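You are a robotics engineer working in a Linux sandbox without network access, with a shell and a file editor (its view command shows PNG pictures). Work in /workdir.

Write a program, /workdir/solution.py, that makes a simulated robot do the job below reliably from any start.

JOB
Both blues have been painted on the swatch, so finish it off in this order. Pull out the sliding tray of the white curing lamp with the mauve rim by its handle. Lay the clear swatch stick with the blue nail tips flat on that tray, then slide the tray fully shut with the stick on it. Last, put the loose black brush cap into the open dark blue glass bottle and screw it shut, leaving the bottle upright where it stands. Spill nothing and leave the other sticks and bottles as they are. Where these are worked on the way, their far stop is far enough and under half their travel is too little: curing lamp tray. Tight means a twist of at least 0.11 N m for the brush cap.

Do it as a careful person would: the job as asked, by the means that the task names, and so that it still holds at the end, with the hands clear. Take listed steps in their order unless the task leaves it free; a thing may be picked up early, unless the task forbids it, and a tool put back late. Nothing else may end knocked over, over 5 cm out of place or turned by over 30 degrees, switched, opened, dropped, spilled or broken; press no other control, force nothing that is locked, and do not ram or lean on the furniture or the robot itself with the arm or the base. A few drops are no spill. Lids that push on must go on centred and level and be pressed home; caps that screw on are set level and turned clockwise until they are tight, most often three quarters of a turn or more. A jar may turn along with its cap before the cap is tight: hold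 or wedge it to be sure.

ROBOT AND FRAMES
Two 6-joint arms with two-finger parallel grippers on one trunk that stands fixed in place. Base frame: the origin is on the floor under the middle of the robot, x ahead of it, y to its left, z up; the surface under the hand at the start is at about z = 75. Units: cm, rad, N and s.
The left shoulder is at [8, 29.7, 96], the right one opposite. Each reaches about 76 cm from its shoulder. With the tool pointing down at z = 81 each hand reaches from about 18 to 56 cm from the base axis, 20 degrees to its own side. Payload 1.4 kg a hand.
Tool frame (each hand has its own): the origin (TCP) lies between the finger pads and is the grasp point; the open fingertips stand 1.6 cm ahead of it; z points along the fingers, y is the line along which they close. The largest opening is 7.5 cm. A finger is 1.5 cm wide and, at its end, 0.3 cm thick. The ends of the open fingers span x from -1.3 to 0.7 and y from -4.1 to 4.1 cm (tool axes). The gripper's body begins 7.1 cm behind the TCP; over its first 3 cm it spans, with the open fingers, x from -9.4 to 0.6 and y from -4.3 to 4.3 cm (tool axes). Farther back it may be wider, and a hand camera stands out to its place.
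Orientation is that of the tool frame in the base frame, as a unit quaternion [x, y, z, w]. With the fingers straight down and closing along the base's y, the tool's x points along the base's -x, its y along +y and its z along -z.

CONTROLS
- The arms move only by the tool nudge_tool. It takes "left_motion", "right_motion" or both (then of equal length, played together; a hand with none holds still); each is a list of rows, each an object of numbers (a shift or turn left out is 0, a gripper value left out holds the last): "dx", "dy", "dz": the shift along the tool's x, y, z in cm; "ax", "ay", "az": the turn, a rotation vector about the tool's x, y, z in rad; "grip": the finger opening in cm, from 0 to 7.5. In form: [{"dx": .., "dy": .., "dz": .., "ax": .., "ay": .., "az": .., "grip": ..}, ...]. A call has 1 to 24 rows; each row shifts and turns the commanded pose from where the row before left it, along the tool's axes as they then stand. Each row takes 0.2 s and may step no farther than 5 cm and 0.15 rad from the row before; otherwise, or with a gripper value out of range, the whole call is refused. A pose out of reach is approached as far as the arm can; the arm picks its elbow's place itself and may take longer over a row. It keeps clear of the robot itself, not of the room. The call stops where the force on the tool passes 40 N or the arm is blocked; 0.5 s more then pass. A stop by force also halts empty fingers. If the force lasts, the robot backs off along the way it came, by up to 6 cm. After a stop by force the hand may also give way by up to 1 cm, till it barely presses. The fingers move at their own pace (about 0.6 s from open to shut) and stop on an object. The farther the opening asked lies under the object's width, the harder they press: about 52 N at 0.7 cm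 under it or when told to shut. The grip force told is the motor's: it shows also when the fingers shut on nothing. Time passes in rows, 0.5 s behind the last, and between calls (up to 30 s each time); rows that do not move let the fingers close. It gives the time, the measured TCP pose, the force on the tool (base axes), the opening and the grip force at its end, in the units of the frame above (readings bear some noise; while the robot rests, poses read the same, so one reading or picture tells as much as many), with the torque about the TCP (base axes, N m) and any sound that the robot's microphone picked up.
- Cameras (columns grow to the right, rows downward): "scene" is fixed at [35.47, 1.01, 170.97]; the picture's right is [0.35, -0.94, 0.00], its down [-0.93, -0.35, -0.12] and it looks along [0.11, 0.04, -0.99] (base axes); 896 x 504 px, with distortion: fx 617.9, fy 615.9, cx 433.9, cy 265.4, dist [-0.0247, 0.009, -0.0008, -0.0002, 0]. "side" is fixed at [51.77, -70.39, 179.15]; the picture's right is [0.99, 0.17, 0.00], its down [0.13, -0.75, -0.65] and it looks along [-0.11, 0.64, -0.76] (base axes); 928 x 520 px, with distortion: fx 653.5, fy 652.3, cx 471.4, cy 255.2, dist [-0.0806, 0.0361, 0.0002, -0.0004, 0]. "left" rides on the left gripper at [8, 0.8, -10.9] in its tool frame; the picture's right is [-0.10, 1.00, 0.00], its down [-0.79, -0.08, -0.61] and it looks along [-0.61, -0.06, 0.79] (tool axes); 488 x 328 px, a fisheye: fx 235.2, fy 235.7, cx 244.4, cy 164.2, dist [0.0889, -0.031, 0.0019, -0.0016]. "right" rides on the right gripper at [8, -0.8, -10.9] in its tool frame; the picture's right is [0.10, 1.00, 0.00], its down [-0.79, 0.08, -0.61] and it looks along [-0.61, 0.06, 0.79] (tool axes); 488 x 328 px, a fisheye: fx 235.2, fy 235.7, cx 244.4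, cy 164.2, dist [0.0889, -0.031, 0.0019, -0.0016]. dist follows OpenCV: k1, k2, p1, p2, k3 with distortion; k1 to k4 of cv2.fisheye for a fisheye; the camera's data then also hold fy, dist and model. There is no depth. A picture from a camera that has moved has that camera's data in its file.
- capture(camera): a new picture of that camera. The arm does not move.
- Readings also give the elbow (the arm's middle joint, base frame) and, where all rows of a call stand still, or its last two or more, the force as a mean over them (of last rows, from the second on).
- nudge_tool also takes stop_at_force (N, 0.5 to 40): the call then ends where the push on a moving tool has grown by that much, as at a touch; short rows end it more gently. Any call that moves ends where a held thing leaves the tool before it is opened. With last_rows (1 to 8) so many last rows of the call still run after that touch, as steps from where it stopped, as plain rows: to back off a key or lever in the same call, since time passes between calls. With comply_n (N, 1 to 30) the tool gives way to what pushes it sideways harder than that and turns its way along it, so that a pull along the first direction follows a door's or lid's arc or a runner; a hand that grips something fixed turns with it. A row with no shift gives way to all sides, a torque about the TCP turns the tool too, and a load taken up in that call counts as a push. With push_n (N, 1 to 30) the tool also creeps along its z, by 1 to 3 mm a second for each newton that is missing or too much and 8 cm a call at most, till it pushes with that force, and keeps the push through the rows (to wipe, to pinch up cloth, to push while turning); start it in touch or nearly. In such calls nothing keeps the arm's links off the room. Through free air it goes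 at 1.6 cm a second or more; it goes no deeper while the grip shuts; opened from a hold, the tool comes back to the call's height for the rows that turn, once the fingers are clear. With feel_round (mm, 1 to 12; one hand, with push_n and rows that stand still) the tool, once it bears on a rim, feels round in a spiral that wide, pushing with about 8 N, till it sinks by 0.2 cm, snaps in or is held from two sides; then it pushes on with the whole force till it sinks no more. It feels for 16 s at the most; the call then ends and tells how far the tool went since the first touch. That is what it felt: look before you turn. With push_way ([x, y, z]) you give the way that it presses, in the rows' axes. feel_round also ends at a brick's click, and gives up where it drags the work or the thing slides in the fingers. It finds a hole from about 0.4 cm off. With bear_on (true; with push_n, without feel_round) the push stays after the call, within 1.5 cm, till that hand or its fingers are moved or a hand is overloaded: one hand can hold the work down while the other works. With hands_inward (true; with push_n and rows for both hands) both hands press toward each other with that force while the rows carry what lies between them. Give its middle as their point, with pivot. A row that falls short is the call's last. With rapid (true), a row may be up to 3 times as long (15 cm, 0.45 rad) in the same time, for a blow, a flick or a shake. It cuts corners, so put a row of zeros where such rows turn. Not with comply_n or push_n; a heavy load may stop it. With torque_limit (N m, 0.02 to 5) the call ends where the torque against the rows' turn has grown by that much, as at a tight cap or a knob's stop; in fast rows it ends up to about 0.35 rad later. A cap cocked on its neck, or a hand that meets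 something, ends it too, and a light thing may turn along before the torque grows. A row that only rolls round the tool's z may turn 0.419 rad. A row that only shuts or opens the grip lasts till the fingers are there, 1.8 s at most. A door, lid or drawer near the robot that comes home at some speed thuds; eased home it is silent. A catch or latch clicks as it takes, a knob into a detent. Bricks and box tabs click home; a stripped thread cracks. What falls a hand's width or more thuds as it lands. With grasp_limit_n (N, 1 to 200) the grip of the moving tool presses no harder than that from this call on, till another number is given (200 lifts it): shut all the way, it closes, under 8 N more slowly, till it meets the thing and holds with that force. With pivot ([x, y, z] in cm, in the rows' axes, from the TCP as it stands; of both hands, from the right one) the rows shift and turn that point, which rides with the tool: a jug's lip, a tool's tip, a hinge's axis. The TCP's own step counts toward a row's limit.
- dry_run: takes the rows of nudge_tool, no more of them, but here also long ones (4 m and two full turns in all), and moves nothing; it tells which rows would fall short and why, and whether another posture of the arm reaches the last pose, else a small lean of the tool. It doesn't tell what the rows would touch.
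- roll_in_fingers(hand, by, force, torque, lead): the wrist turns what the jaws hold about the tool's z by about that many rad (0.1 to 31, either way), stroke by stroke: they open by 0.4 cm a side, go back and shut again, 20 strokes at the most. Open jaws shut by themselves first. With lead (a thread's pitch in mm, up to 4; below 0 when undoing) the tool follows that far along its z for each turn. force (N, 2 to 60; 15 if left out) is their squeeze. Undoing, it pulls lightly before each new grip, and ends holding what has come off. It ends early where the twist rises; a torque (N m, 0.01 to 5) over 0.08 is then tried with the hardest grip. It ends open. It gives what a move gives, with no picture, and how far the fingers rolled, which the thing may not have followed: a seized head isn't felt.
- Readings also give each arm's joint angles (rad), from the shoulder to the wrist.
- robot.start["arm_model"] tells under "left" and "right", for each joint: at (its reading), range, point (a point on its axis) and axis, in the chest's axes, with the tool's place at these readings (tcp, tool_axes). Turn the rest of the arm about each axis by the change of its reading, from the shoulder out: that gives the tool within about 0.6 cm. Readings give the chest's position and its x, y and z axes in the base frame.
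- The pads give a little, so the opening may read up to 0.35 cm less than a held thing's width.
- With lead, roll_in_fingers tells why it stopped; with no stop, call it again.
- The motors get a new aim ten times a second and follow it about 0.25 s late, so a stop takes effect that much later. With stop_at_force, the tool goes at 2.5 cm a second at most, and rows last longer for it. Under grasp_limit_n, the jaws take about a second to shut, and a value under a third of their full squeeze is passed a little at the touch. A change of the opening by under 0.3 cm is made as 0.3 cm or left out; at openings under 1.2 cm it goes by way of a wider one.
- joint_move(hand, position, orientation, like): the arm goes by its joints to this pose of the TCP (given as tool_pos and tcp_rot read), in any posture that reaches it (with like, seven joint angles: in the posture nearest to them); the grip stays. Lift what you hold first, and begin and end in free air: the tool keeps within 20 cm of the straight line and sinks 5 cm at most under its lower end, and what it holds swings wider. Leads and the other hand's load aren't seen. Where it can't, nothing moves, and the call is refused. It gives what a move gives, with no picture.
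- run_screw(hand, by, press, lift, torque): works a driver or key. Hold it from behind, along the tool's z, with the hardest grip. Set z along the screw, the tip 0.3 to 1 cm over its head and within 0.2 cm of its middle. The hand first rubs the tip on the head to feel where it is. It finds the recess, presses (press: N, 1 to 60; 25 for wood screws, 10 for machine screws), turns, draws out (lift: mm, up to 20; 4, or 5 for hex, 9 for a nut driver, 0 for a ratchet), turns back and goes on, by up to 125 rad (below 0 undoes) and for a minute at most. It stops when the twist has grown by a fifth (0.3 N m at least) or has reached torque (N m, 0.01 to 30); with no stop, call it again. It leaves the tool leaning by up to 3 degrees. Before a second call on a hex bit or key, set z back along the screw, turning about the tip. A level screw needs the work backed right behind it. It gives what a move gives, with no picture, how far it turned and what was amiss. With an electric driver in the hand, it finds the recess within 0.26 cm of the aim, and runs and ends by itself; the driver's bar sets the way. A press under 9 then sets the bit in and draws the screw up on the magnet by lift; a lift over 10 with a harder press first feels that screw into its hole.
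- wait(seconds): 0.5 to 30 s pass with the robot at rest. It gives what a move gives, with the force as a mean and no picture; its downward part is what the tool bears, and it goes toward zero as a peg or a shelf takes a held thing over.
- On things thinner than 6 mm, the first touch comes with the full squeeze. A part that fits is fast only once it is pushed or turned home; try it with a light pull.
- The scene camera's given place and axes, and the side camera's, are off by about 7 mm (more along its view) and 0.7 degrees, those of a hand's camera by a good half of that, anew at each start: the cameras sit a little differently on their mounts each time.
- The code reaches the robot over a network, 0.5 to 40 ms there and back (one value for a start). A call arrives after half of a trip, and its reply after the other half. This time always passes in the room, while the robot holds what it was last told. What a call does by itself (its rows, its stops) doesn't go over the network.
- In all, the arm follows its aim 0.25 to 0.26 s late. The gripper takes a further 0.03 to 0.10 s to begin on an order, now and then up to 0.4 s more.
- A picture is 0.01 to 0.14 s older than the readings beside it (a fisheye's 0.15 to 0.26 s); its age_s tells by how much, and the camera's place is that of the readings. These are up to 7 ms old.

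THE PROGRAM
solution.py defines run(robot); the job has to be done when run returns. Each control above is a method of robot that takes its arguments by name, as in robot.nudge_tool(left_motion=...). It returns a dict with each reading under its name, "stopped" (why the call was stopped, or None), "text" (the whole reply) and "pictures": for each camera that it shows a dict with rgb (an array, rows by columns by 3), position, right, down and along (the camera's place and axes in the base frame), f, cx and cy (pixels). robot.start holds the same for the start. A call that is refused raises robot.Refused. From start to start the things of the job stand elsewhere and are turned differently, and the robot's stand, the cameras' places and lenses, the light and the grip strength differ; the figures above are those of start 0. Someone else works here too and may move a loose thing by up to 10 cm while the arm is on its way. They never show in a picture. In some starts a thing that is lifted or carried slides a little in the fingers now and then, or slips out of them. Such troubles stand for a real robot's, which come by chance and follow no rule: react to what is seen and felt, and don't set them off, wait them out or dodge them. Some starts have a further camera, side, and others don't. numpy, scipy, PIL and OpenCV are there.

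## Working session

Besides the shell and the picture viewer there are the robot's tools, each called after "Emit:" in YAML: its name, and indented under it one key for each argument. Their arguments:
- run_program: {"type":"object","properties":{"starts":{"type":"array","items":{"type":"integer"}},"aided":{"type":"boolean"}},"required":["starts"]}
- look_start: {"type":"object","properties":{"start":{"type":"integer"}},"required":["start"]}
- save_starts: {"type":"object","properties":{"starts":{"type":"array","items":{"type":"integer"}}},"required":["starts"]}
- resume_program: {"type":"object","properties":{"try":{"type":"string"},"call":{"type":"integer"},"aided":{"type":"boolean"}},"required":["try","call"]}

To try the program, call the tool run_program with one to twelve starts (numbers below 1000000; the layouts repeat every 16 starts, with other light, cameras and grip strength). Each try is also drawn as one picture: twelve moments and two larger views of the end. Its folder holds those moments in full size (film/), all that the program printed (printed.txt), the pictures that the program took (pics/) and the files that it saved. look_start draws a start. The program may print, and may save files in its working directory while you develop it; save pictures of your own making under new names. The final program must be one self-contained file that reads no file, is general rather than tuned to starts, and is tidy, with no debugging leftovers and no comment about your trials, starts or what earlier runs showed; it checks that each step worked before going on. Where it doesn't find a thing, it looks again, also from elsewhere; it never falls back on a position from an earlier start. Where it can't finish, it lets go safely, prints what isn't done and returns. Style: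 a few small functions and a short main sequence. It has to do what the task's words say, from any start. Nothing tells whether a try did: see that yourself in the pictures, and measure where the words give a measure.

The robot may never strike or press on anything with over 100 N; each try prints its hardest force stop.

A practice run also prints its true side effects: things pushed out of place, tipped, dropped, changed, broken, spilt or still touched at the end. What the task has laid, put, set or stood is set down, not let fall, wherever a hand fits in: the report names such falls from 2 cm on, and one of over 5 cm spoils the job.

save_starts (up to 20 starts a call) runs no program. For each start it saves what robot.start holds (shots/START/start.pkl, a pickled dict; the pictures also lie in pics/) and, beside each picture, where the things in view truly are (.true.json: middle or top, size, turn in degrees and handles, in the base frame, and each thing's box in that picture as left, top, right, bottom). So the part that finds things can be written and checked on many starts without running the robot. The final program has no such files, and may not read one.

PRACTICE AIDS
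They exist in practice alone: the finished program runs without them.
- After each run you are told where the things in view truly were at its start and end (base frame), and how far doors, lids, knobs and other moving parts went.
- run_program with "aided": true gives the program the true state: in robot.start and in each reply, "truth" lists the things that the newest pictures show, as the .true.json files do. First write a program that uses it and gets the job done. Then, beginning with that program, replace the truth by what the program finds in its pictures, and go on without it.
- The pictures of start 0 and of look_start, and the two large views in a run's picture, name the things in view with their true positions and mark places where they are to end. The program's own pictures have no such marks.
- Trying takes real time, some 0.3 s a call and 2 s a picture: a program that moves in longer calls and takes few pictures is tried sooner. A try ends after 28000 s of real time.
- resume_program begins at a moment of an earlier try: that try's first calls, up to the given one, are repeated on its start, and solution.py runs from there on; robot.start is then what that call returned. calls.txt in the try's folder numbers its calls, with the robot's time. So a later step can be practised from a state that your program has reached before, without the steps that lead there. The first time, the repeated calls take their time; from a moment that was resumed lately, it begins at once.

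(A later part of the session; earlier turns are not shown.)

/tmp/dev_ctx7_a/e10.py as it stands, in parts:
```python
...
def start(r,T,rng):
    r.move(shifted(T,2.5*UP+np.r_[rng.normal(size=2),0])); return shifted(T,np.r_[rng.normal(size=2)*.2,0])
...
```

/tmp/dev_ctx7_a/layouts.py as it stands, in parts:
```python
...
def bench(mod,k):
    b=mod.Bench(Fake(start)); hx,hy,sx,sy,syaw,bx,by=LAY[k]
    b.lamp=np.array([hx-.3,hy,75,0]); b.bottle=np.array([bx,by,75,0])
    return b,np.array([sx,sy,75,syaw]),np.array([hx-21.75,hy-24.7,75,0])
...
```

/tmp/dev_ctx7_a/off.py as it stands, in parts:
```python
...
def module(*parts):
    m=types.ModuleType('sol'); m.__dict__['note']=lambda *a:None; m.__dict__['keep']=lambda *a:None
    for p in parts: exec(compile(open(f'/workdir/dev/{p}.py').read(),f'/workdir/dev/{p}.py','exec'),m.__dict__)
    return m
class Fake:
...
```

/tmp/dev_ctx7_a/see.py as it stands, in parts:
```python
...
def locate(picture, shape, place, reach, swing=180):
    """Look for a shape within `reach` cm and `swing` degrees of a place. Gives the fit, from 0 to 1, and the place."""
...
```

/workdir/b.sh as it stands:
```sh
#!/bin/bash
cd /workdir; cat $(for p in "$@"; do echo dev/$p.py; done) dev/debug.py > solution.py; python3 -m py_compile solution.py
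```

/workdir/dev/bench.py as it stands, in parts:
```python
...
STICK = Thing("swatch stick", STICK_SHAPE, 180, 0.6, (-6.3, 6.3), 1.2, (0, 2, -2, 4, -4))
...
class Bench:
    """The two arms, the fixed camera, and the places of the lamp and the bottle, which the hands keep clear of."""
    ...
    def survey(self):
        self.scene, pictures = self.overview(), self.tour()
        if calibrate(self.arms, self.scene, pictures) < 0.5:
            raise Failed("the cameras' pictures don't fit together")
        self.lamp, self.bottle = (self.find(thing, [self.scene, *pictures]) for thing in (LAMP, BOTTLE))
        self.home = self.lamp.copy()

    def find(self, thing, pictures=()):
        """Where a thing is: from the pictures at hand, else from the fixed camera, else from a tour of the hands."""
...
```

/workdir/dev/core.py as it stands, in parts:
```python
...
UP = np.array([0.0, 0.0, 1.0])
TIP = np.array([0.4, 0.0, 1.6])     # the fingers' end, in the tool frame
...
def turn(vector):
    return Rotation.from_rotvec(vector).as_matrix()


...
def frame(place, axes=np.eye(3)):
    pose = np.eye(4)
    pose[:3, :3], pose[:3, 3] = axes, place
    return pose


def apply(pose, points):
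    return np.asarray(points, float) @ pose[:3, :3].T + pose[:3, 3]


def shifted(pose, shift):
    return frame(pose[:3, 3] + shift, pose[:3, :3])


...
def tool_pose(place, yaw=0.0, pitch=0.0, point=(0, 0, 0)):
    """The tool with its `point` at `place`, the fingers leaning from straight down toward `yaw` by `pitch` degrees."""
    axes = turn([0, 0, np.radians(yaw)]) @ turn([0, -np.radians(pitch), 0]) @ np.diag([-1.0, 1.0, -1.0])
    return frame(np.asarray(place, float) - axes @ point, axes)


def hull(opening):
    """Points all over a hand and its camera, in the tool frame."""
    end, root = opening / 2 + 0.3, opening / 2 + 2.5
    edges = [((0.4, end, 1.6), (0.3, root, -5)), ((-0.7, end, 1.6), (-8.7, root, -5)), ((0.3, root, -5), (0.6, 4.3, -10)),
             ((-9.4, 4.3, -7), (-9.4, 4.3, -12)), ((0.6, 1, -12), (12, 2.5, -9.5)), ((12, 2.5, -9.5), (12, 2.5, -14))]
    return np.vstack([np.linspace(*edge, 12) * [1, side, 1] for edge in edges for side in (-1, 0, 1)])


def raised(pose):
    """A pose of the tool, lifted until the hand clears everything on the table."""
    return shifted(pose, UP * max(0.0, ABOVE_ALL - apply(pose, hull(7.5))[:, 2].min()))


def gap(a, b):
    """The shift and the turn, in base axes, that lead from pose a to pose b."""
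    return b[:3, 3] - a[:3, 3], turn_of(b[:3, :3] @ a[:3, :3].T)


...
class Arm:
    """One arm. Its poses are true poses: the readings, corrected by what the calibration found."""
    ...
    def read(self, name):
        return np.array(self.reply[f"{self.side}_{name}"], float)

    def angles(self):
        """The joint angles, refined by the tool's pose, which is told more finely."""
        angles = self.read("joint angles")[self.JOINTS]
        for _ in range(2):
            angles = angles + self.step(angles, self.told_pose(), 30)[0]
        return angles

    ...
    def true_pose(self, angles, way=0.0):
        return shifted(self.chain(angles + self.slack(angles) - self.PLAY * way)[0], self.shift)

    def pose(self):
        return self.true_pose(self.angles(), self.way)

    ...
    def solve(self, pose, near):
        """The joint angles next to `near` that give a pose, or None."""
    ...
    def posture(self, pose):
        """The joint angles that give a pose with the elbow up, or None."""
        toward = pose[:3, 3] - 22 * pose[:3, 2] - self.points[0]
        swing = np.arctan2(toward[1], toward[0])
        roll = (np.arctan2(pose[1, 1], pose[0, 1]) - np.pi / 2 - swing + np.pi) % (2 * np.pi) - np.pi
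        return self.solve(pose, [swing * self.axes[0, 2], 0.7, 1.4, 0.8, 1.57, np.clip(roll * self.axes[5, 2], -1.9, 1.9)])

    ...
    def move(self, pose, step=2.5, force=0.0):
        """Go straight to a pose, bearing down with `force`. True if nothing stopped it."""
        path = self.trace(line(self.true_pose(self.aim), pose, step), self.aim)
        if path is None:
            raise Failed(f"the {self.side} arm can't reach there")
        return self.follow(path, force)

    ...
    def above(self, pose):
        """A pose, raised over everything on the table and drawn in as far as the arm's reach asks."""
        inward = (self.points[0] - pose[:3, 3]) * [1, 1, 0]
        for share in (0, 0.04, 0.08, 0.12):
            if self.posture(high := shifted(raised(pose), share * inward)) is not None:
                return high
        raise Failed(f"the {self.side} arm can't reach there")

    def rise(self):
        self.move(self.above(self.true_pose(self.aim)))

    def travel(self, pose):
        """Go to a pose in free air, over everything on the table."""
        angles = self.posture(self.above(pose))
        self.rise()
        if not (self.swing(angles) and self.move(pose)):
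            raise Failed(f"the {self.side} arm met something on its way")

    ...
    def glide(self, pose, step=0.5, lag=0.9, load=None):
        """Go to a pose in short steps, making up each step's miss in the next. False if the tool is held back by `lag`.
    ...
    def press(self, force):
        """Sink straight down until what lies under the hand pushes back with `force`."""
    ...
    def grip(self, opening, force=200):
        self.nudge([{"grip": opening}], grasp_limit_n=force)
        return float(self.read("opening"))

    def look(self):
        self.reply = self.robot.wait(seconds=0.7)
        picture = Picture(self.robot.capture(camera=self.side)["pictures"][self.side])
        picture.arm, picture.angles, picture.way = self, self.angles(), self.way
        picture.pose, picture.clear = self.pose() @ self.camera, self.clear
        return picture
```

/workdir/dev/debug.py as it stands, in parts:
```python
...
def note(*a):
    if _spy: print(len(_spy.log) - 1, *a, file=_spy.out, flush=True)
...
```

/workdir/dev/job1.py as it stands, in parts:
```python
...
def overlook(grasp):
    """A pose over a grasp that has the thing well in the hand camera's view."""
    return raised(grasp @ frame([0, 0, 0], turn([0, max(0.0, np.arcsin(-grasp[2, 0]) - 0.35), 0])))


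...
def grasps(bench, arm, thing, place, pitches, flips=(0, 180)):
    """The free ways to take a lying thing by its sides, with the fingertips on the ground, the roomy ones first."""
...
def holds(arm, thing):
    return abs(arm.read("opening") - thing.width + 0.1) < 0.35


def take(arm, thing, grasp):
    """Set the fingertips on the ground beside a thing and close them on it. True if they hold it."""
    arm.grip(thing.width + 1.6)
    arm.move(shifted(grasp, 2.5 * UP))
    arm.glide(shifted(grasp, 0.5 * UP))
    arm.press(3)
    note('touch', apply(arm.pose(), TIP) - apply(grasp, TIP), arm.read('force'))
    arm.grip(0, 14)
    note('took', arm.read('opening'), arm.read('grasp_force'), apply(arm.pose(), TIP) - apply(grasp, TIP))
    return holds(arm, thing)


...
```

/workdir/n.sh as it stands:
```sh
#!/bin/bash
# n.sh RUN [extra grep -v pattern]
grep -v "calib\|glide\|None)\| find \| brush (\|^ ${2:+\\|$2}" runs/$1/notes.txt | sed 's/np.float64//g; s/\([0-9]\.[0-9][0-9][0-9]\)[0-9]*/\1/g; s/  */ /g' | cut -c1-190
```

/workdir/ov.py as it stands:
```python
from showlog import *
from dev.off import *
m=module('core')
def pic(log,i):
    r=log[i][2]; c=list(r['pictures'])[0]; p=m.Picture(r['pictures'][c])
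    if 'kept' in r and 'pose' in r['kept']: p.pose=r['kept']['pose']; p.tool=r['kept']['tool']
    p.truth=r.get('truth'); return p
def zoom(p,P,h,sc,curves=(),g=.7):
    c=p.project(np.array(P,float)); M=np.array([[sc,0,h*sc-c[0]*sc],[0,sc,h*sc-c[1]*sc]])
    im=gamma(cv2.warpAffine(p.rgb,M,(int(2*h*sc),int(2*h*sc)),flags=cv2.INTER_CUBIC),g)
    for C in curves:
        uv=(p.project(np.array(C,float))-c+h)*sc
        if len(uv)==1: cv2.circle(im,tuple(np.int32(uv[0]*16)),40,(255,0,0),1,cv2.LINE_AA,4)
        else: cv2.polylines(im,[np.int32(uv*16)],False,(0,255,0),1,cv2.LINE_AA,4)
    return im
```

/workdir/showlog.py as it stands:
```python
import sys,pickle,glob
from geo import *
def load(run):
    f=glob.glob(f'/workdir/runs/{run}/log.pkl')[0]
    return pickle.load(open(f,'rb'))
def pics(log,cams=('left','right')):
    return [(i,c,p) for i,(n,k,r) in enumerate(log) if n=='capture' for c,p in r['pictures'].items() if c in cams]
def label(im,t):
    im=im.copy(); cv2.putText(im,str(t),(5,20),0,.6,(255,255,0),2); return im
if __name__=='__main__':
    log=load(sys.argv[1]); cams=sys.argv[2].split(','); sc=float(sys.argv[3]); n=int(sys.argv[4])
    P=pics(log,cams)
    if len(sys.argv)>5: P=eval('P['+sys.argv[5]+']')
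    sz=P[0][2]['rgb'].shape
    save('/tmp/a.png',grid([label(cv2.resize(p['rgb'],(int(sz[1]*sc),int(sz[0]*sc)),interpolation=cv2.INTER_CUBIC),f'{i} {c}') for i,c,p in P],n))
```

Emit:
run_program:
  starts: [40,45,37,35]
  aided: true

```text
start 40: the program ran to its end; ended at 1126 s after 998 calls; force stops 0; side effects: none; picture: runs/032_start40/film.png
truly, at the start (base frame, cm): curing lamp tray middle [65.7, 9.5, 76.2], slid to 0.0 (shut 0.0, open 12.5); blue swatch stick middle [25.8, 4.0, 75.2], turned -41.0 degrees; curing lamp bed top [67.0, 9.5, 76.2], turned -90.0 degrees; blue polish bottle middle [32.8, -10.2, 77.6], turned -151.0 degrees; brush cap middle [36.7, -15.2, 75.9], turned -90.0 degrees; practice tip stick middle [46.3, 35.3, 75.2], turned -90.0 degrees; practice tip stick middle [49.4, 35.2, 75.2], turned -92.0 degrees; thirty second button middle [62.5, 13.1, 84.3], slid to -0.0 (shut 0.0, open 0.2); practice tip stick middle [52.5, 34.0, 75.2], turned -89.0 degrees; sixty second button middle [62.5, 9.5, 84.3], slid to -0.0 (shut 0.0, open 0.2); ninety-nine second button middle [62.5, 5.9, 84.3], slid to -0.0 (shut 0.0, open 0.2); dryer fan middle [62.6, 32.5, 83.2], turned to -0.0 degrees (shut 0.0, open 360.0); yellow swatch stick middle [54.5, -7.4, 75.3], turned 179.0 degrees; brush cap middle [52.8, -27.4, 76.0], turned -47.0 degrees; nail dryer middle [63.0, 32.5, 79.9], turned -90.0 degrees; green swatch stick middle [53.1, -31.3, 75.3], turned -177.0 degrees
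truly, at the end (base frame, cm): curing lamp tray middle [65.5, 9.7, 76.2], slid to -0.0 (shut 0.0, open 12.5); blue swatch stick middle [66.3, 9.6, 76.4], turned -50.0 degrees; curing lamp bed top [66.8, 9.6, 76.2], turned -91.0 degrees; blue polish bottle middle [32.9, -9.9, 77.6], turned -160.0 degrees; practice tip stick middle [46.3, 35.3, 75.2], turned -90.0 degrees; practice tip stick middle [49.4, 35.2, 75.2], turned -92.0 degrees; pink swatch stick middle [52.8, -42.2, 75.3], turned -179.0 degrees; orange swatch stick middle [53.2, -45.3, 75.3], turned 178.0 degrees; purple swatch stick middle [52.6, -48.5, 75.3], turned -178.0 degrees; brush cap middle [52.8, -27.4, 76.0], turned -47.0 degrees; practice tip stick middle [52.5, 34.0, 75.2], turned -89.0 degrees; green swatch stick middle [53.1, -31.3, 75.3], turned -177.0 degrees; lint-free wipe middle [50.6, -56.6, 75.0], its own corners [[47.2, -53.7, 75.0], [47.8, -59.9, 75.0], [54.0, -59.5, 75.0], [53.4, -53.3, 75.0]], 100% lying open; brush cap middle [32.9, -9.9, 79.2], turned -24.0 degrees; lint-free wipe middle [48.9, -64.1, 75.0], its own corners [[46.1, -60.6, 75.0], [45.5, -66.8, 75.1], [51.7, -67.6, 75.0], [52.3, -61.4, 75.1]], 100% lying open; dryer fan middle [62.6, 32.5, 83.2], turned to -0.0 degrees (shut 0.0, open 360.0)
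truly, parts that move: curing lamp tray slides from 0 (shut) to 125 (open) mm: 0 at the start, 0 to 116.1 on the way, -0 at the end; thirty second button slides from 0 (shut) to 2 (open) mm: -0 at the start, -0 to -0 on the way, -0 at the end; sixty second button slides from 0 (shut) to 2 (open) mm: -0 at the start, -0 to -0 on the way, -0 at the end; ninety-nine second button slides from 0 (shut) to 2 (open) mm: -0 at the start, -0 to -0 on the way, -0 at the end; dryer fan turns from 0 (shut) to 360 (open) degrees: -0 at the start, -0 to -0 on the way, -0 at the end; dryer switch turns from -12 (shut) to 12 (open) degrees: -12 at the start, -12 to -12 on the way, -12 at the end
lay_stick: the hand can't get at the swatch stick
lay_stick: the hand can't get at the swatch stick
lay_stick: the stick doesn't get onto the tray
Done.

start 45: the program ran to its end; ended at 583 s after 502 calls; force stops 0; side effects: none; picture: runs/032_start45/film.png
truly, at the start (base frame, cm): curing lamp tray middle [70.7, 9.5, 76.2], slid to 0.0 (shut 0.0, open 12.5); blue swatch stick middle [44.6, 18.4, 75.2], turned 121.0 degrees; curing lamp bed top [72.0, 9.5, 76.2], turned -90.0 degrees; blue polish bottle middle [37.5, -18.3, 77.6], turned 55.0 degrees; brush cap middle [41.7, -15.2, 75.9], turned -90.0 degrees; practice tip stick middle [51.3, 35.3, 75.2], turned -90.0 degrees; practice tip stick middle [54.4, 35.2, 75.2], turned -92.0 degrees; thirty second button middle [67.5, 13.1, 84.3], slid to -0.0 (shut 0.0, open 0.2); practice tip stick middle [57.5, 34.0, 75.2], turned -89.0 degrees; sixty second button middle [67.5, 9.5, 84.3], slid to -0.0 (shut 0.0, open 0.2); ninety-nine second button middle [67.5, 5.9, 84.3], slid to -0.0 (shut 0.0, open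 0.2); dryer fan middle [67.6, 32.5, 83.2], turned to -0.0 degrees (shut 0.0, open 360.0); yellow swatch stick middle [59.5, -7.4, 75.3], turned 179.0 degrees; nail dryer middle [68.0, 32.5, 79.9], turned -90.0 degrees; gel curing lamp middle [73.0, 9.5, 79.6], turned -90.0 degrees; dryer switch middle [72.4, 26.7, 76.8], turned to -12.0 degrees (shut -12.0, open 12.0)
truly, at the end (base frame, cm): curing lamp tray middle [70.0, 10.1, 76.2], slid to -0.0 (shut 0.0, open 12.5); blue swatch stick middle [70.7, 10.4, 76.4], turned 130.0 degrees; curing lamp bed top [71.3, 10.1, 76.2], turned -91.0 degrees; blue polish bottle middle [37.5, -18.3, 77.6], turned 55.0 degrees; practice tip stick middle [51.3, 35.3, 75.2], turned -90.0 degrees; practice tip stick middle [54.4, 35.2, 75.2], turned -92.0 degrees; brush cap middle [41.7, -15.2, 75.9], turned -90.0 degrees; pink swatch stick middle [57.8, -42.2, 75.3], turned -179.0 degrees; purple swatch stick middle [57.6, -48.5, 75.3], turned -178.0 degrees; orange swatch stick middle [58.2, -45.3, 75.3], turned 178.0 degrees; practice tip stick middle [57.5, 34.0, 75.2], turned -89.0 degrees; brush cap middle [57.8, -27.4, 76.0], turned -47.0 degrees; green swatch stick middle [58.1, -31.3, 75.3], turned -177.0 degrees; lint-free wipe middle [55.6, -56.6, 75.0], its own corners [[52.2, -53.7, 75.0], [52.8, -59.9, 75.0], [59.0, -59.5, 75.0], [58.4, -53.3, 75.0]], 100% lying open; lint-free wipe middle [53.9, -64.1, 75.0], its own corners [[51.1, -60.6, 75.0], [50.5, -66.8, 75.1], [56.7, -67.6, 75.0], [57.3, -61.4, 75.1]], 100% lying open; dryer fan middle [67.6, 32.5, 83.2], turned to -0.0 degrees (shut 0.0, open 360.0)
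truly, parts that move: curing lamp tray slides from 0 (shut) to 125 (open) mm: 0 at the start, 0 to 116.5 on the way, -0 at the end; thirty second button slides from 0 (shut) to 2 (open) mm: -0 at the start, -0 to -0 on the way, -0 at the end; sixty second button slides from 0 (shut) to 2 (open) mm: -0 at the start, -0 to -0 on the way, -0 at the end; ninety-nine second button slides from 0 (shut) to 2 (open) mm: -0 at the start, -0 to -0 on the way, -0 at the end; dryer fan turns from 0 (shut) to 360 (open) degrees: -0 at the start, -0 to -0 on the way, -0 at the end; dryer switch turns from -12 (shut) to 12 (open) degrees: -12 at the start, -12 to -12 on the way, -12 at the end
seat_cap: the hand can't get at the brush cap
seat_cap: the hand can't get at the brush cap
seat_cap: the hand can't get at the brush cap
seat_cap: the hand can't get at the brush cap
Not done: put the cap into the bottle, screw the cap tight

start 37: the program ran to its end; ended at 848 s after 698 calls; force stops 0; side effects: none; picture: runs/032_start37/film.png
truly, at the start (base frame, cm): curing lamp tray middle [70.7, 4.5, 76.2], slid to 0.0 (shut 0.0, open 12.5); blue swatch stick middle [28.2, 13.2, 75.2], turned 93.0 degrees; curing lamp bed top [72.0, 4.5, 76.2], turned -90.0 degrees; blue polish bottle middle [31.5, -14.3, 77.6], turned -42.0 degrees; brush cap middle [41.7, -20.2, 75.9], turned -90.0 degrees; yellow swatch stick middle [59.5, -12.4, 75.3], turned 179.0 degrees; brush cap middle [57.8, -32.4, 76.0], turned -47.0 degrees; green swatch stick middle [58.1, -36.3, 75.3], turned -177.0 degrees; practice tip stick middle [51.3, 30.3, 75.2], turned -90.0 degrees; practice tip stick middle [54.4, 30.2, 75.2], turned -92.0 degrees; ninety-nine second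 button middle [67.5, 0.9, 84.3], slid to -0.0 (shut 0.0, open 0.2); blue gel bottle middle [65.4, -33.9, 77.7], turned -4.0 degrees; practice tip stick middle [57.5, 29.0, 75.2], turned -89.0 degrees; flowered work mat middle [65.8, -33.0, 75.1], turned -90.0 degrees; sixty second button middle [67.5, 4.5, 84.3], slid to -0.0 (shut 0.0, open 0.2); thirty second button middle [67.5, 8.1, 84.3], slid to -0.0 (shut 0.0, open 0.2)
truly, at the end (base frame, cm): curing lamp tray middle [69.3, 5.8, 76.2], slid to 0.0 (shut 0.0, open 12.5); blue swatch stick middle [70.0, 6.1, 76.4], turned 123.0 degrees; curing lamp bed top [70.6, 5.8, 76.2], turned -88.0 degrees; blue polish bottle middle [32.0, -13.8, 77.6], turned -53.0 degrees; brush cap middle [32.0, -13.8, 79.2], turned -26.0 degrees; practice tip stick middle [51.3, 30.3, 75.2], turned -90.0 degrees; brush cap middle [57.8, -32.4, 76.0], turned -47.0 degrees; practice tip stick middle [54.4, 30.2, 75.2], turned -92.0 degrees; pink swatch stick middle [57.8, -47.2, 75.3], turned -179.0 degrees; green swatch stick middle [58.1, -36.3, 75.3], turned -177.0 degrees; practice tip stick middle [57.5, 29.0, 75.2], turned -89.0 degrees; spray bottle middle [61.6, 67.0, 100.5], turned -160.0 degrees; lint-free wipe middle [55.6, -61.6, 75.0], its own corners [[52.2, -58.7, 75.0], [52.8, -64.9, 75.0], [59.0, -64.5, 75.0], [58.4, -58.3, 75.0]], 100% lying open; brush cap middle [68.1, -39.6, 79.3], turned -117.0 degrees; blue gel bottle middle [65.4, -33.9, 77.7], turned -4.0 degrees
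truly, parts that move: curing lamp tray slides from 0 (shut) to 125 (open) mm: 0 at the start, 0 to 109.1 on the way, 0 at the end; ninety-nine second button slides from 0 (shut) to 2 (open) mm: -0 at the start, -0 to -0 on the way, -0 at the end; sixty second button slides from 0 (shut) to 2 (open) mm: -0 at the start, -0 to -0 on the way, -0 at the end; thirty second button slides from 0 (shut) to 2 (open) mm: -0 at the start, -0 to -0 on the way, -0 at the end; dryer fan turns from 0 (shut) to 360 (open) degrees: -0 at the start, -0 to -0 on the way, -0 at the end; dryer switch turns from -12 (shut) to 12 (open) degrees: -12 at the start, -12 to -12 on the way, -12 at the end
open_tray: the tray doesn't slide all the way
Done.

start 35: the program ran to its end; ended at 20 s after 33 calls; force stops 0; side effects: none; picture: runs/032_start35/film.png
truly, at the start (base frame, cm): curing lamp tray middle [70.7, 14.5, 76.2], slid to 0.0 (shut 0.0, open 12.5); blue swatch stick middle [35.1, 25.3, 75.2], turned -42.0 degrees; curing lamp bed top [72.0, 14.5, 76.2], turned -90.0 degrees; blue polish bottle middle [39.4, -16.6, 77.6], turned -28.0 degrees; brush cap middle [41.7, -10.2, 75.9], turned -90.0 degrees; brush cap middle [57.8, -22.4, 76.0], turned -47.0 degrees; yellow swatch stick middle [59.5, -2.4, 75.3], turned 179.0 degrees; green swatch stick middle [58.1, -26.3, 75.3], turned -177.0 degrees; blue gel bottle middle [65.4, -23.9, 77.7], turned -4.0 degrees; practice tip stick middle [51.3, 40.3, 75.2], turned -90.0 degrees; flowered work mat middle [65.8, -23.0, 75.1], turned -90.0 degrees; pink swatch stick middle [57.8, -37.2, 75.3], turned -179.0 degrees; thirty second button middle [67.5, 18.1, 84.3], slid to -0.0 (shut 0.0, open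 0.2); sixty second button middle [67.5, 14.5, 84.3], slid to -0.0 (shut 0.0, open 0.2); practice tip stick middle [54.4, 40.2, 75.2], turned -92.0 degrees; ninety-nine second button middle [67.5, 10.9, 84.3], slid to -0.0 (shut 0.0, open 0.2)
truly, at the end (base frame, cm): curing lamp tray middle [70.7, 14.5, 76.2], slid to 0.0 (shut 0.0, open 12.5); blue swatch stick middle [35.1, 25.3, 75.2], turned -42.0 degrees; curing lamp bed top [72.0, 14.5, 76.2], turned -90.0 degrees; blue polish bottle middle [39.4, -16.6, 77.6], turned -28.0 degrees; purple swatch stick middle [57.6, -43.5, 75.3], turned -178.0 degrees; lint-free wipe middle [55.6, -51.6, 75.0], its own corners [[52.2, -48.7, 75.0], [52.8, -54.9, 75.0], [59.0, -54.5, 75.0], [58.4, -48.3, 75.0]], 100% lying open; pink swatch stick middle [57.8, -37.2, 75.3], turned -179.0 degrees; orange swatch stick middle [58.2, -40.3, 75.3], turned 178.0 degrees; lint-free wipe middle [53.9, -59.1, 75.0], its own corners [[51.1, -55.6, 75.0], [50.5, -61.8, 75.1], [56.7, -62.6, 75.0], [57.3, -56.4, 75.1]], 100% lying open; brush cap middle [41.7, -10.2, 75.9], turned -90.0 degrees; practice tip stick middle [51.3, 40.3, 75.2], turned -90.0 degrees; brush cap middle [57.8, -22.4, 76.0], turned -47.0 degrees; green swatch stick middle [58.1, -26.3, 75.3], turned -177.0 degrees; thirty second button middle [67.5, 18.1, 84.3], slid to -0.0 (shut 0.0, open 0.2); sixty second button middle [67.5, 14.5, 84.3], slid to -0.0 (shut 0.0, open 0.2); practice tip stick middle [54.4, 40.2, 75.2], turned -92.0 degrees
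truly, parts that move: curing lamp tray slides from 0 (shut) to 125 (open) mm: 0 at the start, 0 to 0 on the way, 0 at the end; thirty second button slides from 0 (shut) to 2 (open) mm: -0 at the start, -0 to -0 on the way, -0 at the end; sixty second button slides from 0 (shut) to 2 (open) mm: -0 at the start, -0 to -0 on the way, -0 at the end; ninety-nine second button slides from 0 (shut) to 2 (open) mm: -0 at the start, -0 to -0 on the way, -0 at the end
survey: the left arm can't reach there
survey: the left arm can't reach there
survey: the left arm can't reach there
survey: the left arm can't reach there
park: the left arm can't reach there
park: the left arm can't reach there
park: the left arm can't reach there
park: the left arm can't reach there
Not done: look over the bench, pull out the tray, lay the stick on the tray, shut the tray, put the cap into the bottle, screw the cap tight
```

```bash
cd /workdir; ./n.sh 032_start35 | head -20; echo; ./n.sh 032_start40 'settle\|lower\|side\|sight\|wound\|grip\|before\|TRUE turned' | sed 's/TRUE failed.*//' | head -90
```

```text
0 STEP look over the bench
3 FAILED survey the left arm can't reach there
4 TRUE failed cap [41.7, -10.2, 75.9] 77.1 91 -90.0 bottle [39.4, -16.6, 77.6] 0 -28.0
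7 FAILED survey the left arm can't reach there
8 TRUE failed cap [41.7, -10.2, 75.9] 77.1 91 -90.0 bottle [39.4, -16.6, 77.6] 0 -28.0
11 FAILED survey the left arm can't reach there
12 TRUE failed cap [41.7, -10.2, 75.9] 77.1 91 -90.0 bottle [39.4, -16.6, 77.6] 0 -28.0
15 FAILED survey the left arm can't reach there
16 TRUE failed cap [41.7, -10.2, 75.9] 77.1 91 -90.0 bottle [39.4, -16.6, 77.6] 0 -28.0
19 FAILED park the left arm can't reach there
20 TRUE failed cap [41.7, -10.2, 75.9] 77.1 91 -90.0 bottle [39.4, -16.6, 77.6] 0 -28.0
23 FAILED park the left arm can't reach there
24 TRUE failed cap [41.7, -10.2, 75.9] 77.1 91 -90.0 bottle [39.4, -16.6, 77.6] 0 -28.0
27 FAILED park the left arm can't reach there
28 TRUE failed cap [41.7, -10.2, 75.9] 77.1 91 -90.0 bottle [39.4, -16.6, 77.6] 0 -28.0
31 FAILED park the left arm can't reach there
32 TRUE failed cap [41.7, -10.2, 75.9] 77.1 91 -90.0 bottle [39.4, -16.6, 77.6] 0 -28.0
33 TRUE end cap [41.7, -10.2, 75.9] 77.1 91 -90.0 bottle [39.4, -16.6, 77.6] 0 -28.0

0 STEP look over the bench
52 STEP pull out the tray
69 pulled -0.210
84 handle 6.58
93 bear [ 0.03 -0.04 0.01] [ 0.14 -0.15 -0.12] [-0.1 0.2 4. ] [-0.07 0.15 0. ] [0.59 0.19 1.97]
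94 bear [ 0.04 0.02 -0.08] [ 0.08 -0.28 0.09] [-1.8 -0.7 5.7] [0.01 0.08 0.07] [1.11 0.55 3.23]
95 bear [-0.01 0.04 -0.16] [ 0.04 -0.11 -0.01] [-0.9 -0.2 5.5] [0.03 0.09 0.03] [1.9 1.05 5.13]
96 bear [-0.12 0.12 -0.27] [ 0.13 -0.02 0.26] [-1. -0.3 8. ] [ 0.03 0.07 -0.02] [2.72 1.66 6.95]
96 hold [61.53 3.72 83.94] [-0.13 0.13 -0.26] [-1. -0.3 8. ]
113 LAMP most 10.32 [[46.2, 9.8, 76.5]] [-1.0, 0.01, 0.0]
119 LAMP all 11.61 [[44.9, 9.9, 76.5]] [-1.0, 0.01, 0.0]
119 held [61.58 3.66 83.93] [-0.9 -1.5 7.7]
137 pulled 11.329
137 STEP lay the stick on the tray
157 approach swatch stick 0.890 [ 25.5 4.54 75. -41.5 ] [ 25.5 4.5 75. -40. ]
164 touch [0.01 0.05 0.01] [-2.2 2.1 5.3]
165 took 0.99 17.8 [-0.02 -0.1 0. ]
166 STOP nudge_tool stopped in row 3 (left hand): the held thing left the tool; the commanded pose is now the measured one
166 KEY stopped in row 3 (left hand) the held thing left the tool; the commanded pose is now the measured one
166 
190 approach swatch stick 0.888 [ 25.38 4.5 75. -41. ] [ 25.38 4.5 75. -40. ]
197 touch [ 0.04 -0.04 -0.01] [-2.4 3.1 5.7]
198 took 0.99 16.9 [-0.1 -0.12 -0.01]
199 STOP nudge_tool stopped in row 3 (left hand): the held thing left the tool; the commanded pose is now the measured one
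199 KEY stopped in row 3 (left hand) the held thing left the tool; the commanded pose is now the measured one
199 
223 approach swatch stick 0.891 [ 25.25 4.46 75. -41. ] [ 25.25 4.46 75. -40. ]
230 touch [0.05 0.03 0.01] [-1.5 1.5 6.2]
231 took 0.96 27.6 [-0.09 -0.08 0.01]
233 STOP nudge_tool stopped in row 1 (left hand): the held thing left the tool; the commanded pose is now the measured one
233 KEY stopped in row 1 (left hand) the held thing left the tool; the commanded pose is now the measured one
233 
257 approach swatch stick 0.892 [ 25. 4.42 75. -41. ] [ 25.04 4.42 75. -41. ]
257 FAILED lay_stick the hand can't get at the swatch stick
258 
272 FAILED lay_stick the hand can't get at the swatch stick
273 
293 approach swatch stick 0.892 [ 25. 4.46 75. -41.5 ] [ 25.04 4.42 75. -41. ]
300 touch [ 0.04 -0.04 0.02] [-1.7 2.9 4.7]
301 took 0.96 24.9 [-0.01 -0.22 -0. ]
302 STOP nudge_tool stopped in row 3 (left hand): the held thing left the tool; the commanded pose is now the measured one
302 KEY stopped in row 3 (left hand) the held thing left the tool; the commanded pose is now the measured one
302 
326 approach swatch stick 0.890 [ 25.13 4.12 75. -41. ] [ 25.13 4.12 75. -40. ]
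333 touch [ 0.01 -0.02 0.01] [-1.6 1.7 5.3]
334 took 0.96 19.5 [ 0. -0.11 0. ]
335 STOP nudge_tool stopped in row 3 (left hand): the held thing left the tool; the commanded pose is now the measured one
335 KEY stopped in row 3 (left hand) the held thing left the tool; the commanded pose is now the measured one
335 
359 approach swatch stick 0.891 [ 25.09 4.16 75. -42. ] [ 25.13 4.12 75. -41. ]
366 touch [ 0.19 -0.18 0. ] [-0.1 1.6 5. ]
367 STOP nudge_tool stopped in row 1 (left hand): the held thing left the tool; the commanded pose is now the measured one
367 KEY stopped in row 1 (left hand) the held thing left the tool; the commanded pose is now the measured one
367 
367 took 0.0 0.0 [-0.23 0.05 0.3 ]
391 approach swatch stick 0.889 [ 25.08 4. 75. -42. ] [ 25.12 4. 75. -41. ]
398 touch [ 0.1 -0.08 0.02] [-0.3 0.2 5.4]
399 took 0.96 25.8 [-0.03 -0.1 -0.01]
401 STOP nudge_tool stopped in row 8 (left hand): the held thing left the tool; the commanded pose is now the measured one
401 KEY stopped in row 8 (left hand) the held thing left the tool; the commanded pose is now the measured one
401 
425 approach swatch stick 0.886 [ 28.08 10.21 75. -50. ] [ 28.08 10.17 75. -48.5 ]
432 touch [ 0.1 -0.06 -0.02] [-0.8 -1.2 5.7]
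433 took 0.99 16.7 [-0.1 -0.01 -0.03]
434 STOP nudge_tool stopped in row 3 (left hand): the held thing left the tool; the commanded pose is now the measured one
434 KEY stopped in row 3 (left hand) the held thing left the tool; the commanded pose is now the measured one
434 
458 approach swatch stick 0.886 [ 27.96 10.25 75. -50. ] [ 27.92 10.21 75. -48.5 ]
465 touch [ 0.11 0.06 -0.03] [-2.5 2. 5.6]
466 took 0.99 21.1 [ 0.02 -0.07 -0.04]
467 STOP nudge_tool stopped in row 3 (left hand): the held thing left the tool; the commanded pose is now the measured one
467 KEY stopped in row 3 (left hand) the held thing left the tool; the commanded pose is now the measured one
467 
471 FAILED lay_stick the stick doesn't get onto the tray
472 
492 approach swatch stick 0.885 [ 28. 10.25 75. -50. ] [ 28. 10.25 75. -50.5 ]
499 touch [0.03 0.09 0. ] [-0.7 0.2 5.3]
500 took 0.99 19.4 [-0.16 0.18 -0.01]
501 STOP nudge_tool stopped in row 3 (left hand): the held thing left the tool; the commanded pose is now the measured one
501 KEY stopped in row 3 (left hand) the held thing left the tool; the commanded pose is now the measured one
501 
525 approach swatch stick 0.886 [ 27.87 10.38 75. -51. ] [ 27.87 10.34 75. -50.5 ]
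532 touch [ 0.11 -0.01 -0.03] [-0.2 1. 5.8]
533 took 0.99 22.2 [-0.04 -0. -0.03]
535 STOP nudge_tool stopped in row 14 (left hand): the held thing left the tool; the commanded pose is now the measured one
535 KEY stopped in row 14 (left hand) the held thing left the tool; the commanded pose is now the measured one
535 
552 approach swatch stick 0.881 [ 36.17 24.13 75. -69.5 ] [ 36. 24.17 75. -69. ]
559 touch [-0.21 -0.02 0.09] [-4.4 -0.5 7.2]
560 took 0.96 29.5 [-0. -0.18 0.06]
```

```bash
cd /workdir && ls runs | grep ^022; grep -h "took\|touch" runs/022*/notes.txt runs/032_start45/notes.txt runs/032_start37/notes.txt | cut -c1-100; cat > dev/grasp.py <<'EOF'
import sys,re; sys.path.insert(0,'/workdir')
from ov import *
from dev.layouts import yp
from scipy.spatial.transform import Rotation as R
for run in sys.argv[1:]:
  log=load(run)
  for l in open(f'runs/{run}/notes.txt'):
    if ' took ' not in l: continue
    i=int(l.split()[0]); r=log[i][2]; s='left' if 'left_motion' in log[i][1] else 'right'
    if s=='right': continue
    T=m.frame(r[s+'_tool_pos'],R.from_quat(r[s+'_tcp_rot']).as_matrix())
    j=max(j for j in range(i) if 'pose' in log[j][2].get('kept',{})); P=log[j][2]['kept']['tool']; r0=log[j][2]
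    T0=m.frame(r0[s+'_tool_pos'],R.from_quat(r0[s+'_tcp_rot']).as_matrix())
    T=T@np.linalg.inv(T0)@P
    t=[t for t in r0['truth'] if t['name']=='blue swatch stick'][0]
    S=m.frame(t['centre'],m.turn([0,0,np.radians(t['yaw'])])); L=np.linalg.inv(S)@T
    nxt=[(log[k][2].get('stopped') or '')[:18] for k in range(i,i+3)]
    print(run,i,'tip in stick',m.apply(L,m.TIP),yp(L),'roll %.1f'%np.degrees(L[2,1]),l.split()[2:4],nxt,[log[k][2][s+'_opening'] for k in range(i,i+3)])
EOF
python3 dev/grasp.py 032_start40 032_start45 032_start37 $(ls runs | grep ^022)
```

```text
022_start0
022_start37
022_start42
022_start9
79 touch [ 0.18 -0.06 -0.1 ] [-2.6  0.4  5.9]
80 took 0.96 22.7 [ 0.7  -0.06 -0.1 ]
204 touch [-0.15 -0.04  0.06] [-3.1 -0.3  8.1]
205 took 0.96 23.1 [ 0.   -0.19  0.06]
221 touch [ 0.1  -0.04  0.41] [-1.   2.6  7.4]
222 took 0.0 21.9 [-0.02 -0.15  0.38]
247 touch [ 0.06 -0.05  0.48] [-1.   2.1  7.2]
248 took 0.97 21.5 [ 0.05 -0.25  0.46]
79 touch [-0.   -0.03 -0.01] [-1.9  0.7  5.7]
80 took 1.0 22.8 [ 0.15 -0.07 -0.01]
202 touch [0.25 0.03 0.15] [-0.6  0.8  8.3]
203 took 1.03 10.3 [ 0.08 -0.12  0.17]
169 touch [ 0.06 -0.08  0.07] [-0.3  1.6  5.8]
170 took 1.02 22.3 [-0.06 -0.    0.05]
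204 touch [-0.01 -0.08  0.09] [-1.8  1.9  7.1]
205 took 0.0 39.6 [-0.11 -0.15  0.07]
229 touch [-0.2   0.    0.03] [-3.5  0.5  6.9]
230 took 1.02 20.9 [-0.01 -0.19  0.06]
79 touch [ 0.17 -0.06 -0.02] [-0.3  0.2  5. ]
80 took 0.98 29.0 [ 0.51 -0.26 -0.03]
112 touch [-0.12  0.01 -0.04] [-3.5  0.1  6.4]
113 took 0.98 28.8 [ 0.45 -0.17 -0.04]
285 touch [ 0.18 -0.03  0.14] [-1.1  1.3  7.9]
286 took 0.98 16.4 [ 0.42 -0.26  0.14]
325 touch [ 0.07 -0.08  0.44] [-1.2  0.7  7.1]
326 took 0.97 28.1 [ 0.15 -0.26  0.44]
454 touch [ 0.03 -0.12  0.04] [-4.8  0.3 10.9]
455 took 1.76 12.7 [ 0.21 -0.13  0.03]Traceback (most recent call last):
  File "/workdir/dev/grasp.py", line 13, in <module>
    T0=m.frame(r0[s+'_tool_pos'],R.from_quat(r0[s+'_tcp_rot']).as_matrix())
               ~~^^^^^^^^^^^^^^^
KeyError: 'left_tool_pos'
```

```bash
cd /workdir && sed -i "s/T0=m.frame(r0\[s+'_tool_pos'\],R.from_quat(r0\[s+'_tcp_rot'\])/r1=log[j-1][2]; T0=m.frame(r1[s+'_tool_pos'],R.from_quat(r1[s+'_tcp_rot'])/" dev/grasp.py; python3 dev/grasp.py 032_start40 032_start45 032_start37 $(ls runs | grep ^022)
```

```text
032_start40 165 tip in stick [ 2.76  0.15 -0.03] -0/-10 roll -0.5 ['0.99', '17.8'] ['', 'stopped in row 3 (', ''] [0.99, 0.0, 2.81]
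032_start40 198 tip in stick [ 2.72  0.04 -0.06] 0/-10 roll -0.5 ['0.99', '16.9'] ['', 'stopped in row 3 (', ''] [0.99, 0.0, 2.81]
032_start40 231 tip in stick [ 2.64  0.06 -0.05] -1/-10 roll -0.5 ['0.96', '27.6'] ['', '', 'stopped in row 1 ('] [0.96, 0.99, 0.0]
032_start40 301 tip in stick [ 2.77  0.08 -0.06] -0/-10 roll -0.4 ['0.96', '24.9'] ['', 'stopped in row 3 (', ''] [0.96, 0.0, 2.81]
032_start40 334 tip in stick [ 2.78  0.1  -0.04] -1/-10 roll -0.6 ['0.96', '19.5'] ['', 'stopped in row 3 (', ''] [0.96, 0.0, 2.81]
032_start40 367 tip in stick [2.41 0.02 0.26] -1/-11 roll -0.6 ['0.0', '0.0'] ['stopped in row 1 (', '', ''] [0.0, 2.81, 2.81]
032_start40 399 tip in stick [ 2.62  0.09 -0.02] -1/-10 roll -0.5 ['0.96', '25.8'] ['', '', 'stopped in row 8 ('] [0.96, 0.96, 0.0]
032_start40 433 tip in stick [-1.47  0.18 -0.08] -0/-10 roll -0.2 ['0.99', '16.7'] ['', 'stopped in row 3 (', ''] [0.99, 0.0, 2.81]
032_start40 466 tip in stick [-1.3   0.24 -0.08] -1/-10 roll -0.4 ['0.99', '21.1'] ['', 'stopped in row 3 (', ''] [0.99, 0.0, 2.81]
032_start40 500 tip in stick [-1.58  0.16 -0.06] -1/-11 roll -0.2 ['0.99', '19.4'] ['', 'stopped in row 3 (', ''] [0.99, 0.0, 2.81]
032_start40 533 tip in stick [-1.33  0.21 -0.09] -2/-10 roll -0.3 ['0.99', '22.2'] ['', '', 'stopped in row 14 '] [0.99, 0.99, 0.0]
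032_start40 560 tip in stick [-0.73  0.18 -0.33] -0/36 roll -0.2 ['0.96', '29.5'] ['', '', ''] [0.96, 1.01, 1.01]
032_start45 80 tip in stick [-0.   -0.36 -0.25] 179/21 roll 0.3 ['0.98', '29.0'] ['', 'stopped in row 3 (', ''] [0.98, 0.1, 2.8]
032_start45 113 tip in stick [ 0.24 -0.14 -0.32] 179/21 roll 0.5 ['0.98', '28.8'] ['', '', ''] [0.98, 0.98, 0.98]
032_start45 286 tip in stick [-0.04 -0.22 -0.25] 180/36 roll 0.9 ['0.98', '16.4'] ['', '', ''] [0.98, 0.98, 0.98]
032_start37 326 tip in stick [-0.32  0.19  0.21] -180/36 roll 0.3 ['0.97', '28.1'] ['', '', ''] [0.97, 0.97, 0.97]
022_start0 80 tip in stick [-0.05  0.29 -0.21] -180/21 roll -0.4 ['0.96', '22.7'] ['', '', ''] [0.96, 0.96, 0.96]
022_start0 205 tip in stick [ 0.26  0.25 -0.05] -179/36 roll -0.1 ['0.96', '23.1'] ['', '', ''] [0.96, 0.96, 0.96]
022_start37 222 tip in stick [-0.28  0.49  0.1 ] -179/36 roll -0.3 ['0.0', '21.9'] ['', '', ''] [0.0, 2.81, 2.81]
022_start37 248 tip in stick [-0.6   0.42  0.17] -179/36 roll -0.3 ['0.97', '21.5'] ['', '', ''] [0.97, 0.97, 0.97]
022_start42 80 tip in stick [-0.68  0.29 -0.3 ] 0/20 roll 0.1 ['1.0', '22.8'] ['', '', ''] [1.0, 1.0, 1.0]
022_start42 203 tip in stick [-0.57 -0.28 -0.15] 0/35 roll -0.5 ['1.03', '10.3'] ['', '', ''] [1.03, 1.03, 1.03]
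022_start9 170 tip in stick [1.66 1.03 0.45] 0/-34 roll -0.0 ['1.02', '22.3'] ['', '', ''] [1.02, 1.02, 1.02]
022_start9 205 tip in stick [ 3.25  0.16 -0.23] -179/36 roll -0.8 ['0.0', '39.6'] ['', '', ''] [0.0, 2.75, 2.79]
022_start9 230 tip in stick [ 3.01  0.06 -0.13] 180/36 roll -0.4 ['1.02', '20.9'] ['', '', ''] [1.02, 1.02, 1.02]
```

```bash
cd /workdir && cat > dev/e14.py <<'EOF'

def run(robot):
    b=Bench(robot); b.survey(); a=b.left
    place=b.find(STICK)
    for rep in range(2):
     for force in (14,5):
      for pitch in (35,20,5,0,-10,-22,-33):
        g=next(grasps(b,a,STICK._replace(grips=(0,2) if rep==0 else (2,-2)),place,(pitch,)),None)
        if g is None: note('RES',rep,force,pitch,'none'); continue
        a.grip(2.8); a.move(shifted(g,2.5*UP)) if np.linalg.norm(gap(a.pose(),g)[0])<8 else a.travel(shifted(g,2.5*UP))
        a.glide(shifted(g,0.5*UP)); a.press(3); z0=apply(a.pose(),TIP)[2]; p0=a.pose()
        o=a.grip(0,force); f=a.read('grasp_force'); dz=apply(a.pose(),TIP)[2]-z0
        res='closed'
        if holds(a,STICK):
            res='lift'
            if a.move(shifted(g,3*UP),1.2) and holds(a,STICK):
                res='swing'
                if a.move(shifted(g,3*UP+[0,6,0]),1.2) and a.move(shifted(g,3*UP),1.2) and holds(a,STICK): res='OK'
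        note('RES',rep,force,pitch,res,o,f,'dz %.2f'%dz,a.read('opening'),a.read('grasp_force'))
        if res=='OK': a.glide(shifted(g,.4*UP)); a.press(1)
        a.grip(2.8); a.move(shifted(a.true_pose(a.aim),3*UP)); a.grip(7.5); a.travel(overlook(g))
        s,place=locate(a.look(),STICK.shape,place,11)
        if s<.6: place=b.find(STICK)
EOF
./b.sh core calib see bench job1 job2 e14; python3 - <<'EOF'
import sys; sys.path.insert(0,'/workdir')
from dev.layouts import *
mod=module('core','calib','see','bench','job1')
for k in range(16):
    b,p,_=bench(mod,k)
    print(k,[pi for pi in (35,20,5,0,-10,-22,-33) if next(mod.grasps(b,b.left,mod.STICK._replace(grips=(0,2)),p,(pi,)),None) is not None])
import pickle
st=pickle.load(open('shots/35/start.pkl','rb'))
a=mod.Arm(Fake(st),'left'); print(st['left_tool_pos'],st['left_tcp_rot'],a.angles(),a.low,a.high); P=a.pose(); print(P, mod.raised(P)[:3,3], a.posture(mod.raised(P)), a.solve(P,a.aim))
EOF
```

```text
0 [35, 20, 5, 0, -10]
1 [35, 20, 5, 0, -10, -22, -33]
2 [0, -10, -22]
3 [35, 20, 5, 0, -10, -22]
4 [5, 0, -10]
5 [35, 20, 5, 0, -10, -22, -33]
6 [35, 20, 5, 0, -10, -22]
7 [35, 20, 5, 0, -10, -22, -33]
8 []
9 [-33]
10 [35, 20, 5]
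11 [35, 20, 5, 0, -10]
12 [35, 20, 5, 0, -10]
13 [35, 20, 5, 0, -10]
14 [-10, -22, -33]
15 [35, 20, 5, 0, -10]
[28.49, 17.61, 102.2] [0.002, 1.0, 0.001, 0.004] [0.44 0.1  1.56 1.48 1.58 0.43] [-2.52 -1.48  0.4  -1.48  0.09 -2.  ] [2.96 2.   2.99 1.48 3.05 2.  ]
[[ -1.     0.     0.    28.49]
 [  0.     1.     0.    17.61]
 [ -0.     0.    -1.   102.2 ]
 [  0.     0.     0.     1.  ]] [ 28.49  17.61 102.2 ] None [0.44 0.1  1.56 1.48 1.58 0.43]
```

```bash
cd /workdir && python3 - <<'EOF'
s=open('dev/core.py').read()
a='''        self.move(self.above(self.true_pose(self.aim)))
'''
assert a in s
s=s.replace(a,'''        pose = self.true_pose(self.aim)
        if raised(pose)[2, 3] > pose[2, 3] + 0.1:
            self.move(self.above(pose))
''')
open('dev/core.py','w').write(s)
import sys,pickle; sys.path.insert(0,'/workdir')
from dev.layouts import *
mod=module('core','calib','see','bench','job1')
for k in range(16):
    st=pickle.load(open(f'shots/{k}/start.pkl','rb')); b=mod.Bench(Fake(st)); o=[]
    R,L=b.arms
    for a,other in ((R,L),(L,None)):
        P=a.pose(); q=a.posture(mod.tool_pose([28,42*np.sign(a.points[0,1]),100]))
        H=np.array([mod.apply(a.true_pose(x),mod.hull(7.5)) for x in np.linspace(a.aim,q,30)]).reshape(-1,3)
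        d=np.linalg.norm(H[:,None]-mod.apply(other.pose(),mod.hull(7.5))[::3],axis=-1).min() if other else 0
        o.append('%s rise %.1f minz %.1f minx %.1f d %.0f'%(P[:3,3].round(),mod.raised(P)[2,3]-P[2,3],H[:,2].min(),H[H[:,2]<92,0].min(initial=99),d))
    print(k,*o)
EOF
./b.sh core calib see bench job1 job2 e14
```

```text
0 [26. -7. 98.] rise 0.0 minz 96.4 minx 99.0 d 20 [35. 25. 96.] rise 0.0 minz 94.3 minx 99.0 d 0
1 [ 30. -14. 101.] rise 0.0 minz 98.4 minx 99.0 d 12 [32. 10. 96.] rise 0.0 minz 94.3 minx 99.0 d 0
2 [ 32. -11.  96.] rise 0.0 minz 94.3 minx 99.0 d 45 [26. 47. 96.] rise 0.0 minz 94.3 minx 99.0 d 0
3 [ 31. -11.  96.] rise 0.0 minz 94.3 minx 99.0 d 17 [35. 18. 96.] rise 0.0 minz 94.3 minx 99.0 d 0
4 [ 32. -10.  96.] rise 0.0 minz 94.3 minx 99.0 d 10 [31. 13. 96.] rise 0.0 minz 94.4 minx 99.0 d 0
5 [ 30. -15. 102.] rise 0.0 minz 98.4 minx 99.0 d 14 [31. 12. 99.] rise 0.0 minz 97.4 minx 99.0 d 0
6 [ 26.  -8. 100.] rise 0.0 minz 98.2 minx 99.0 d 17 [36. 21. 96.] rise 0.0 minz 94.3 minx 99.0 d 0
7 [ 26.  -9. 101.] rise 0.0 minz 98.4 minx 99.0 d 50 [32. 53. 96.] rise 0.0 minz 94.3 minx 99.0 d 0
8 [ 32. -10.  96.] rise 0.0 minz 94.3 minx 99.0 d 14 [ 29.  15. 102.] rise 0.0 minz 98.4 minx 99.0 d 0
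9 [ 26.  -7. 100.] rise 0.0 minz 98.1 minx 99.0 d 11 [ 30.  15. 102.] rise 0.0 minz 98.4 minx 99.0 d 0
10 [ 34. -19.  96.] rise 0.0 minz 94.3 minx 99.0 d 21 [30. 14. 96.] rise 0.0 minz 94.3 minx 99.0 d 0
11 [ 31. -24. 100.] rise 0.0 minz 98.4 minx 99.0 d 54 [28. 43. 96.] rise 0.0 minz 94.0 minx 99.0 d 0
12 [ 31. -11.  96.] rise 0.0 minz 94.3 minx 99.0 d 17 [ 29.  17. 100.] rise 0.0 minz 98.2 minx 99.0 d 0
13 [ 30. -14.  96.] rise 0.0 minz 94.3 minx 99.0 d 16 [30. 14. 98.] rise 0.0 minz 96.8 minx 99.0 d 0
14 [26. -6. 98.] rise 0.0 minz 96.4 minx 99.0 d 12 [35. 18. 96.] rise 0.0 minz 94.3 minx 99.0 d 0
15 [ 31. -13. 101.] rise 0.0 minz 98.4 minx 99.0 d 16 [30. 15. 99.] rise 0.0 minz 97.0 minx 99.0 d 0
```

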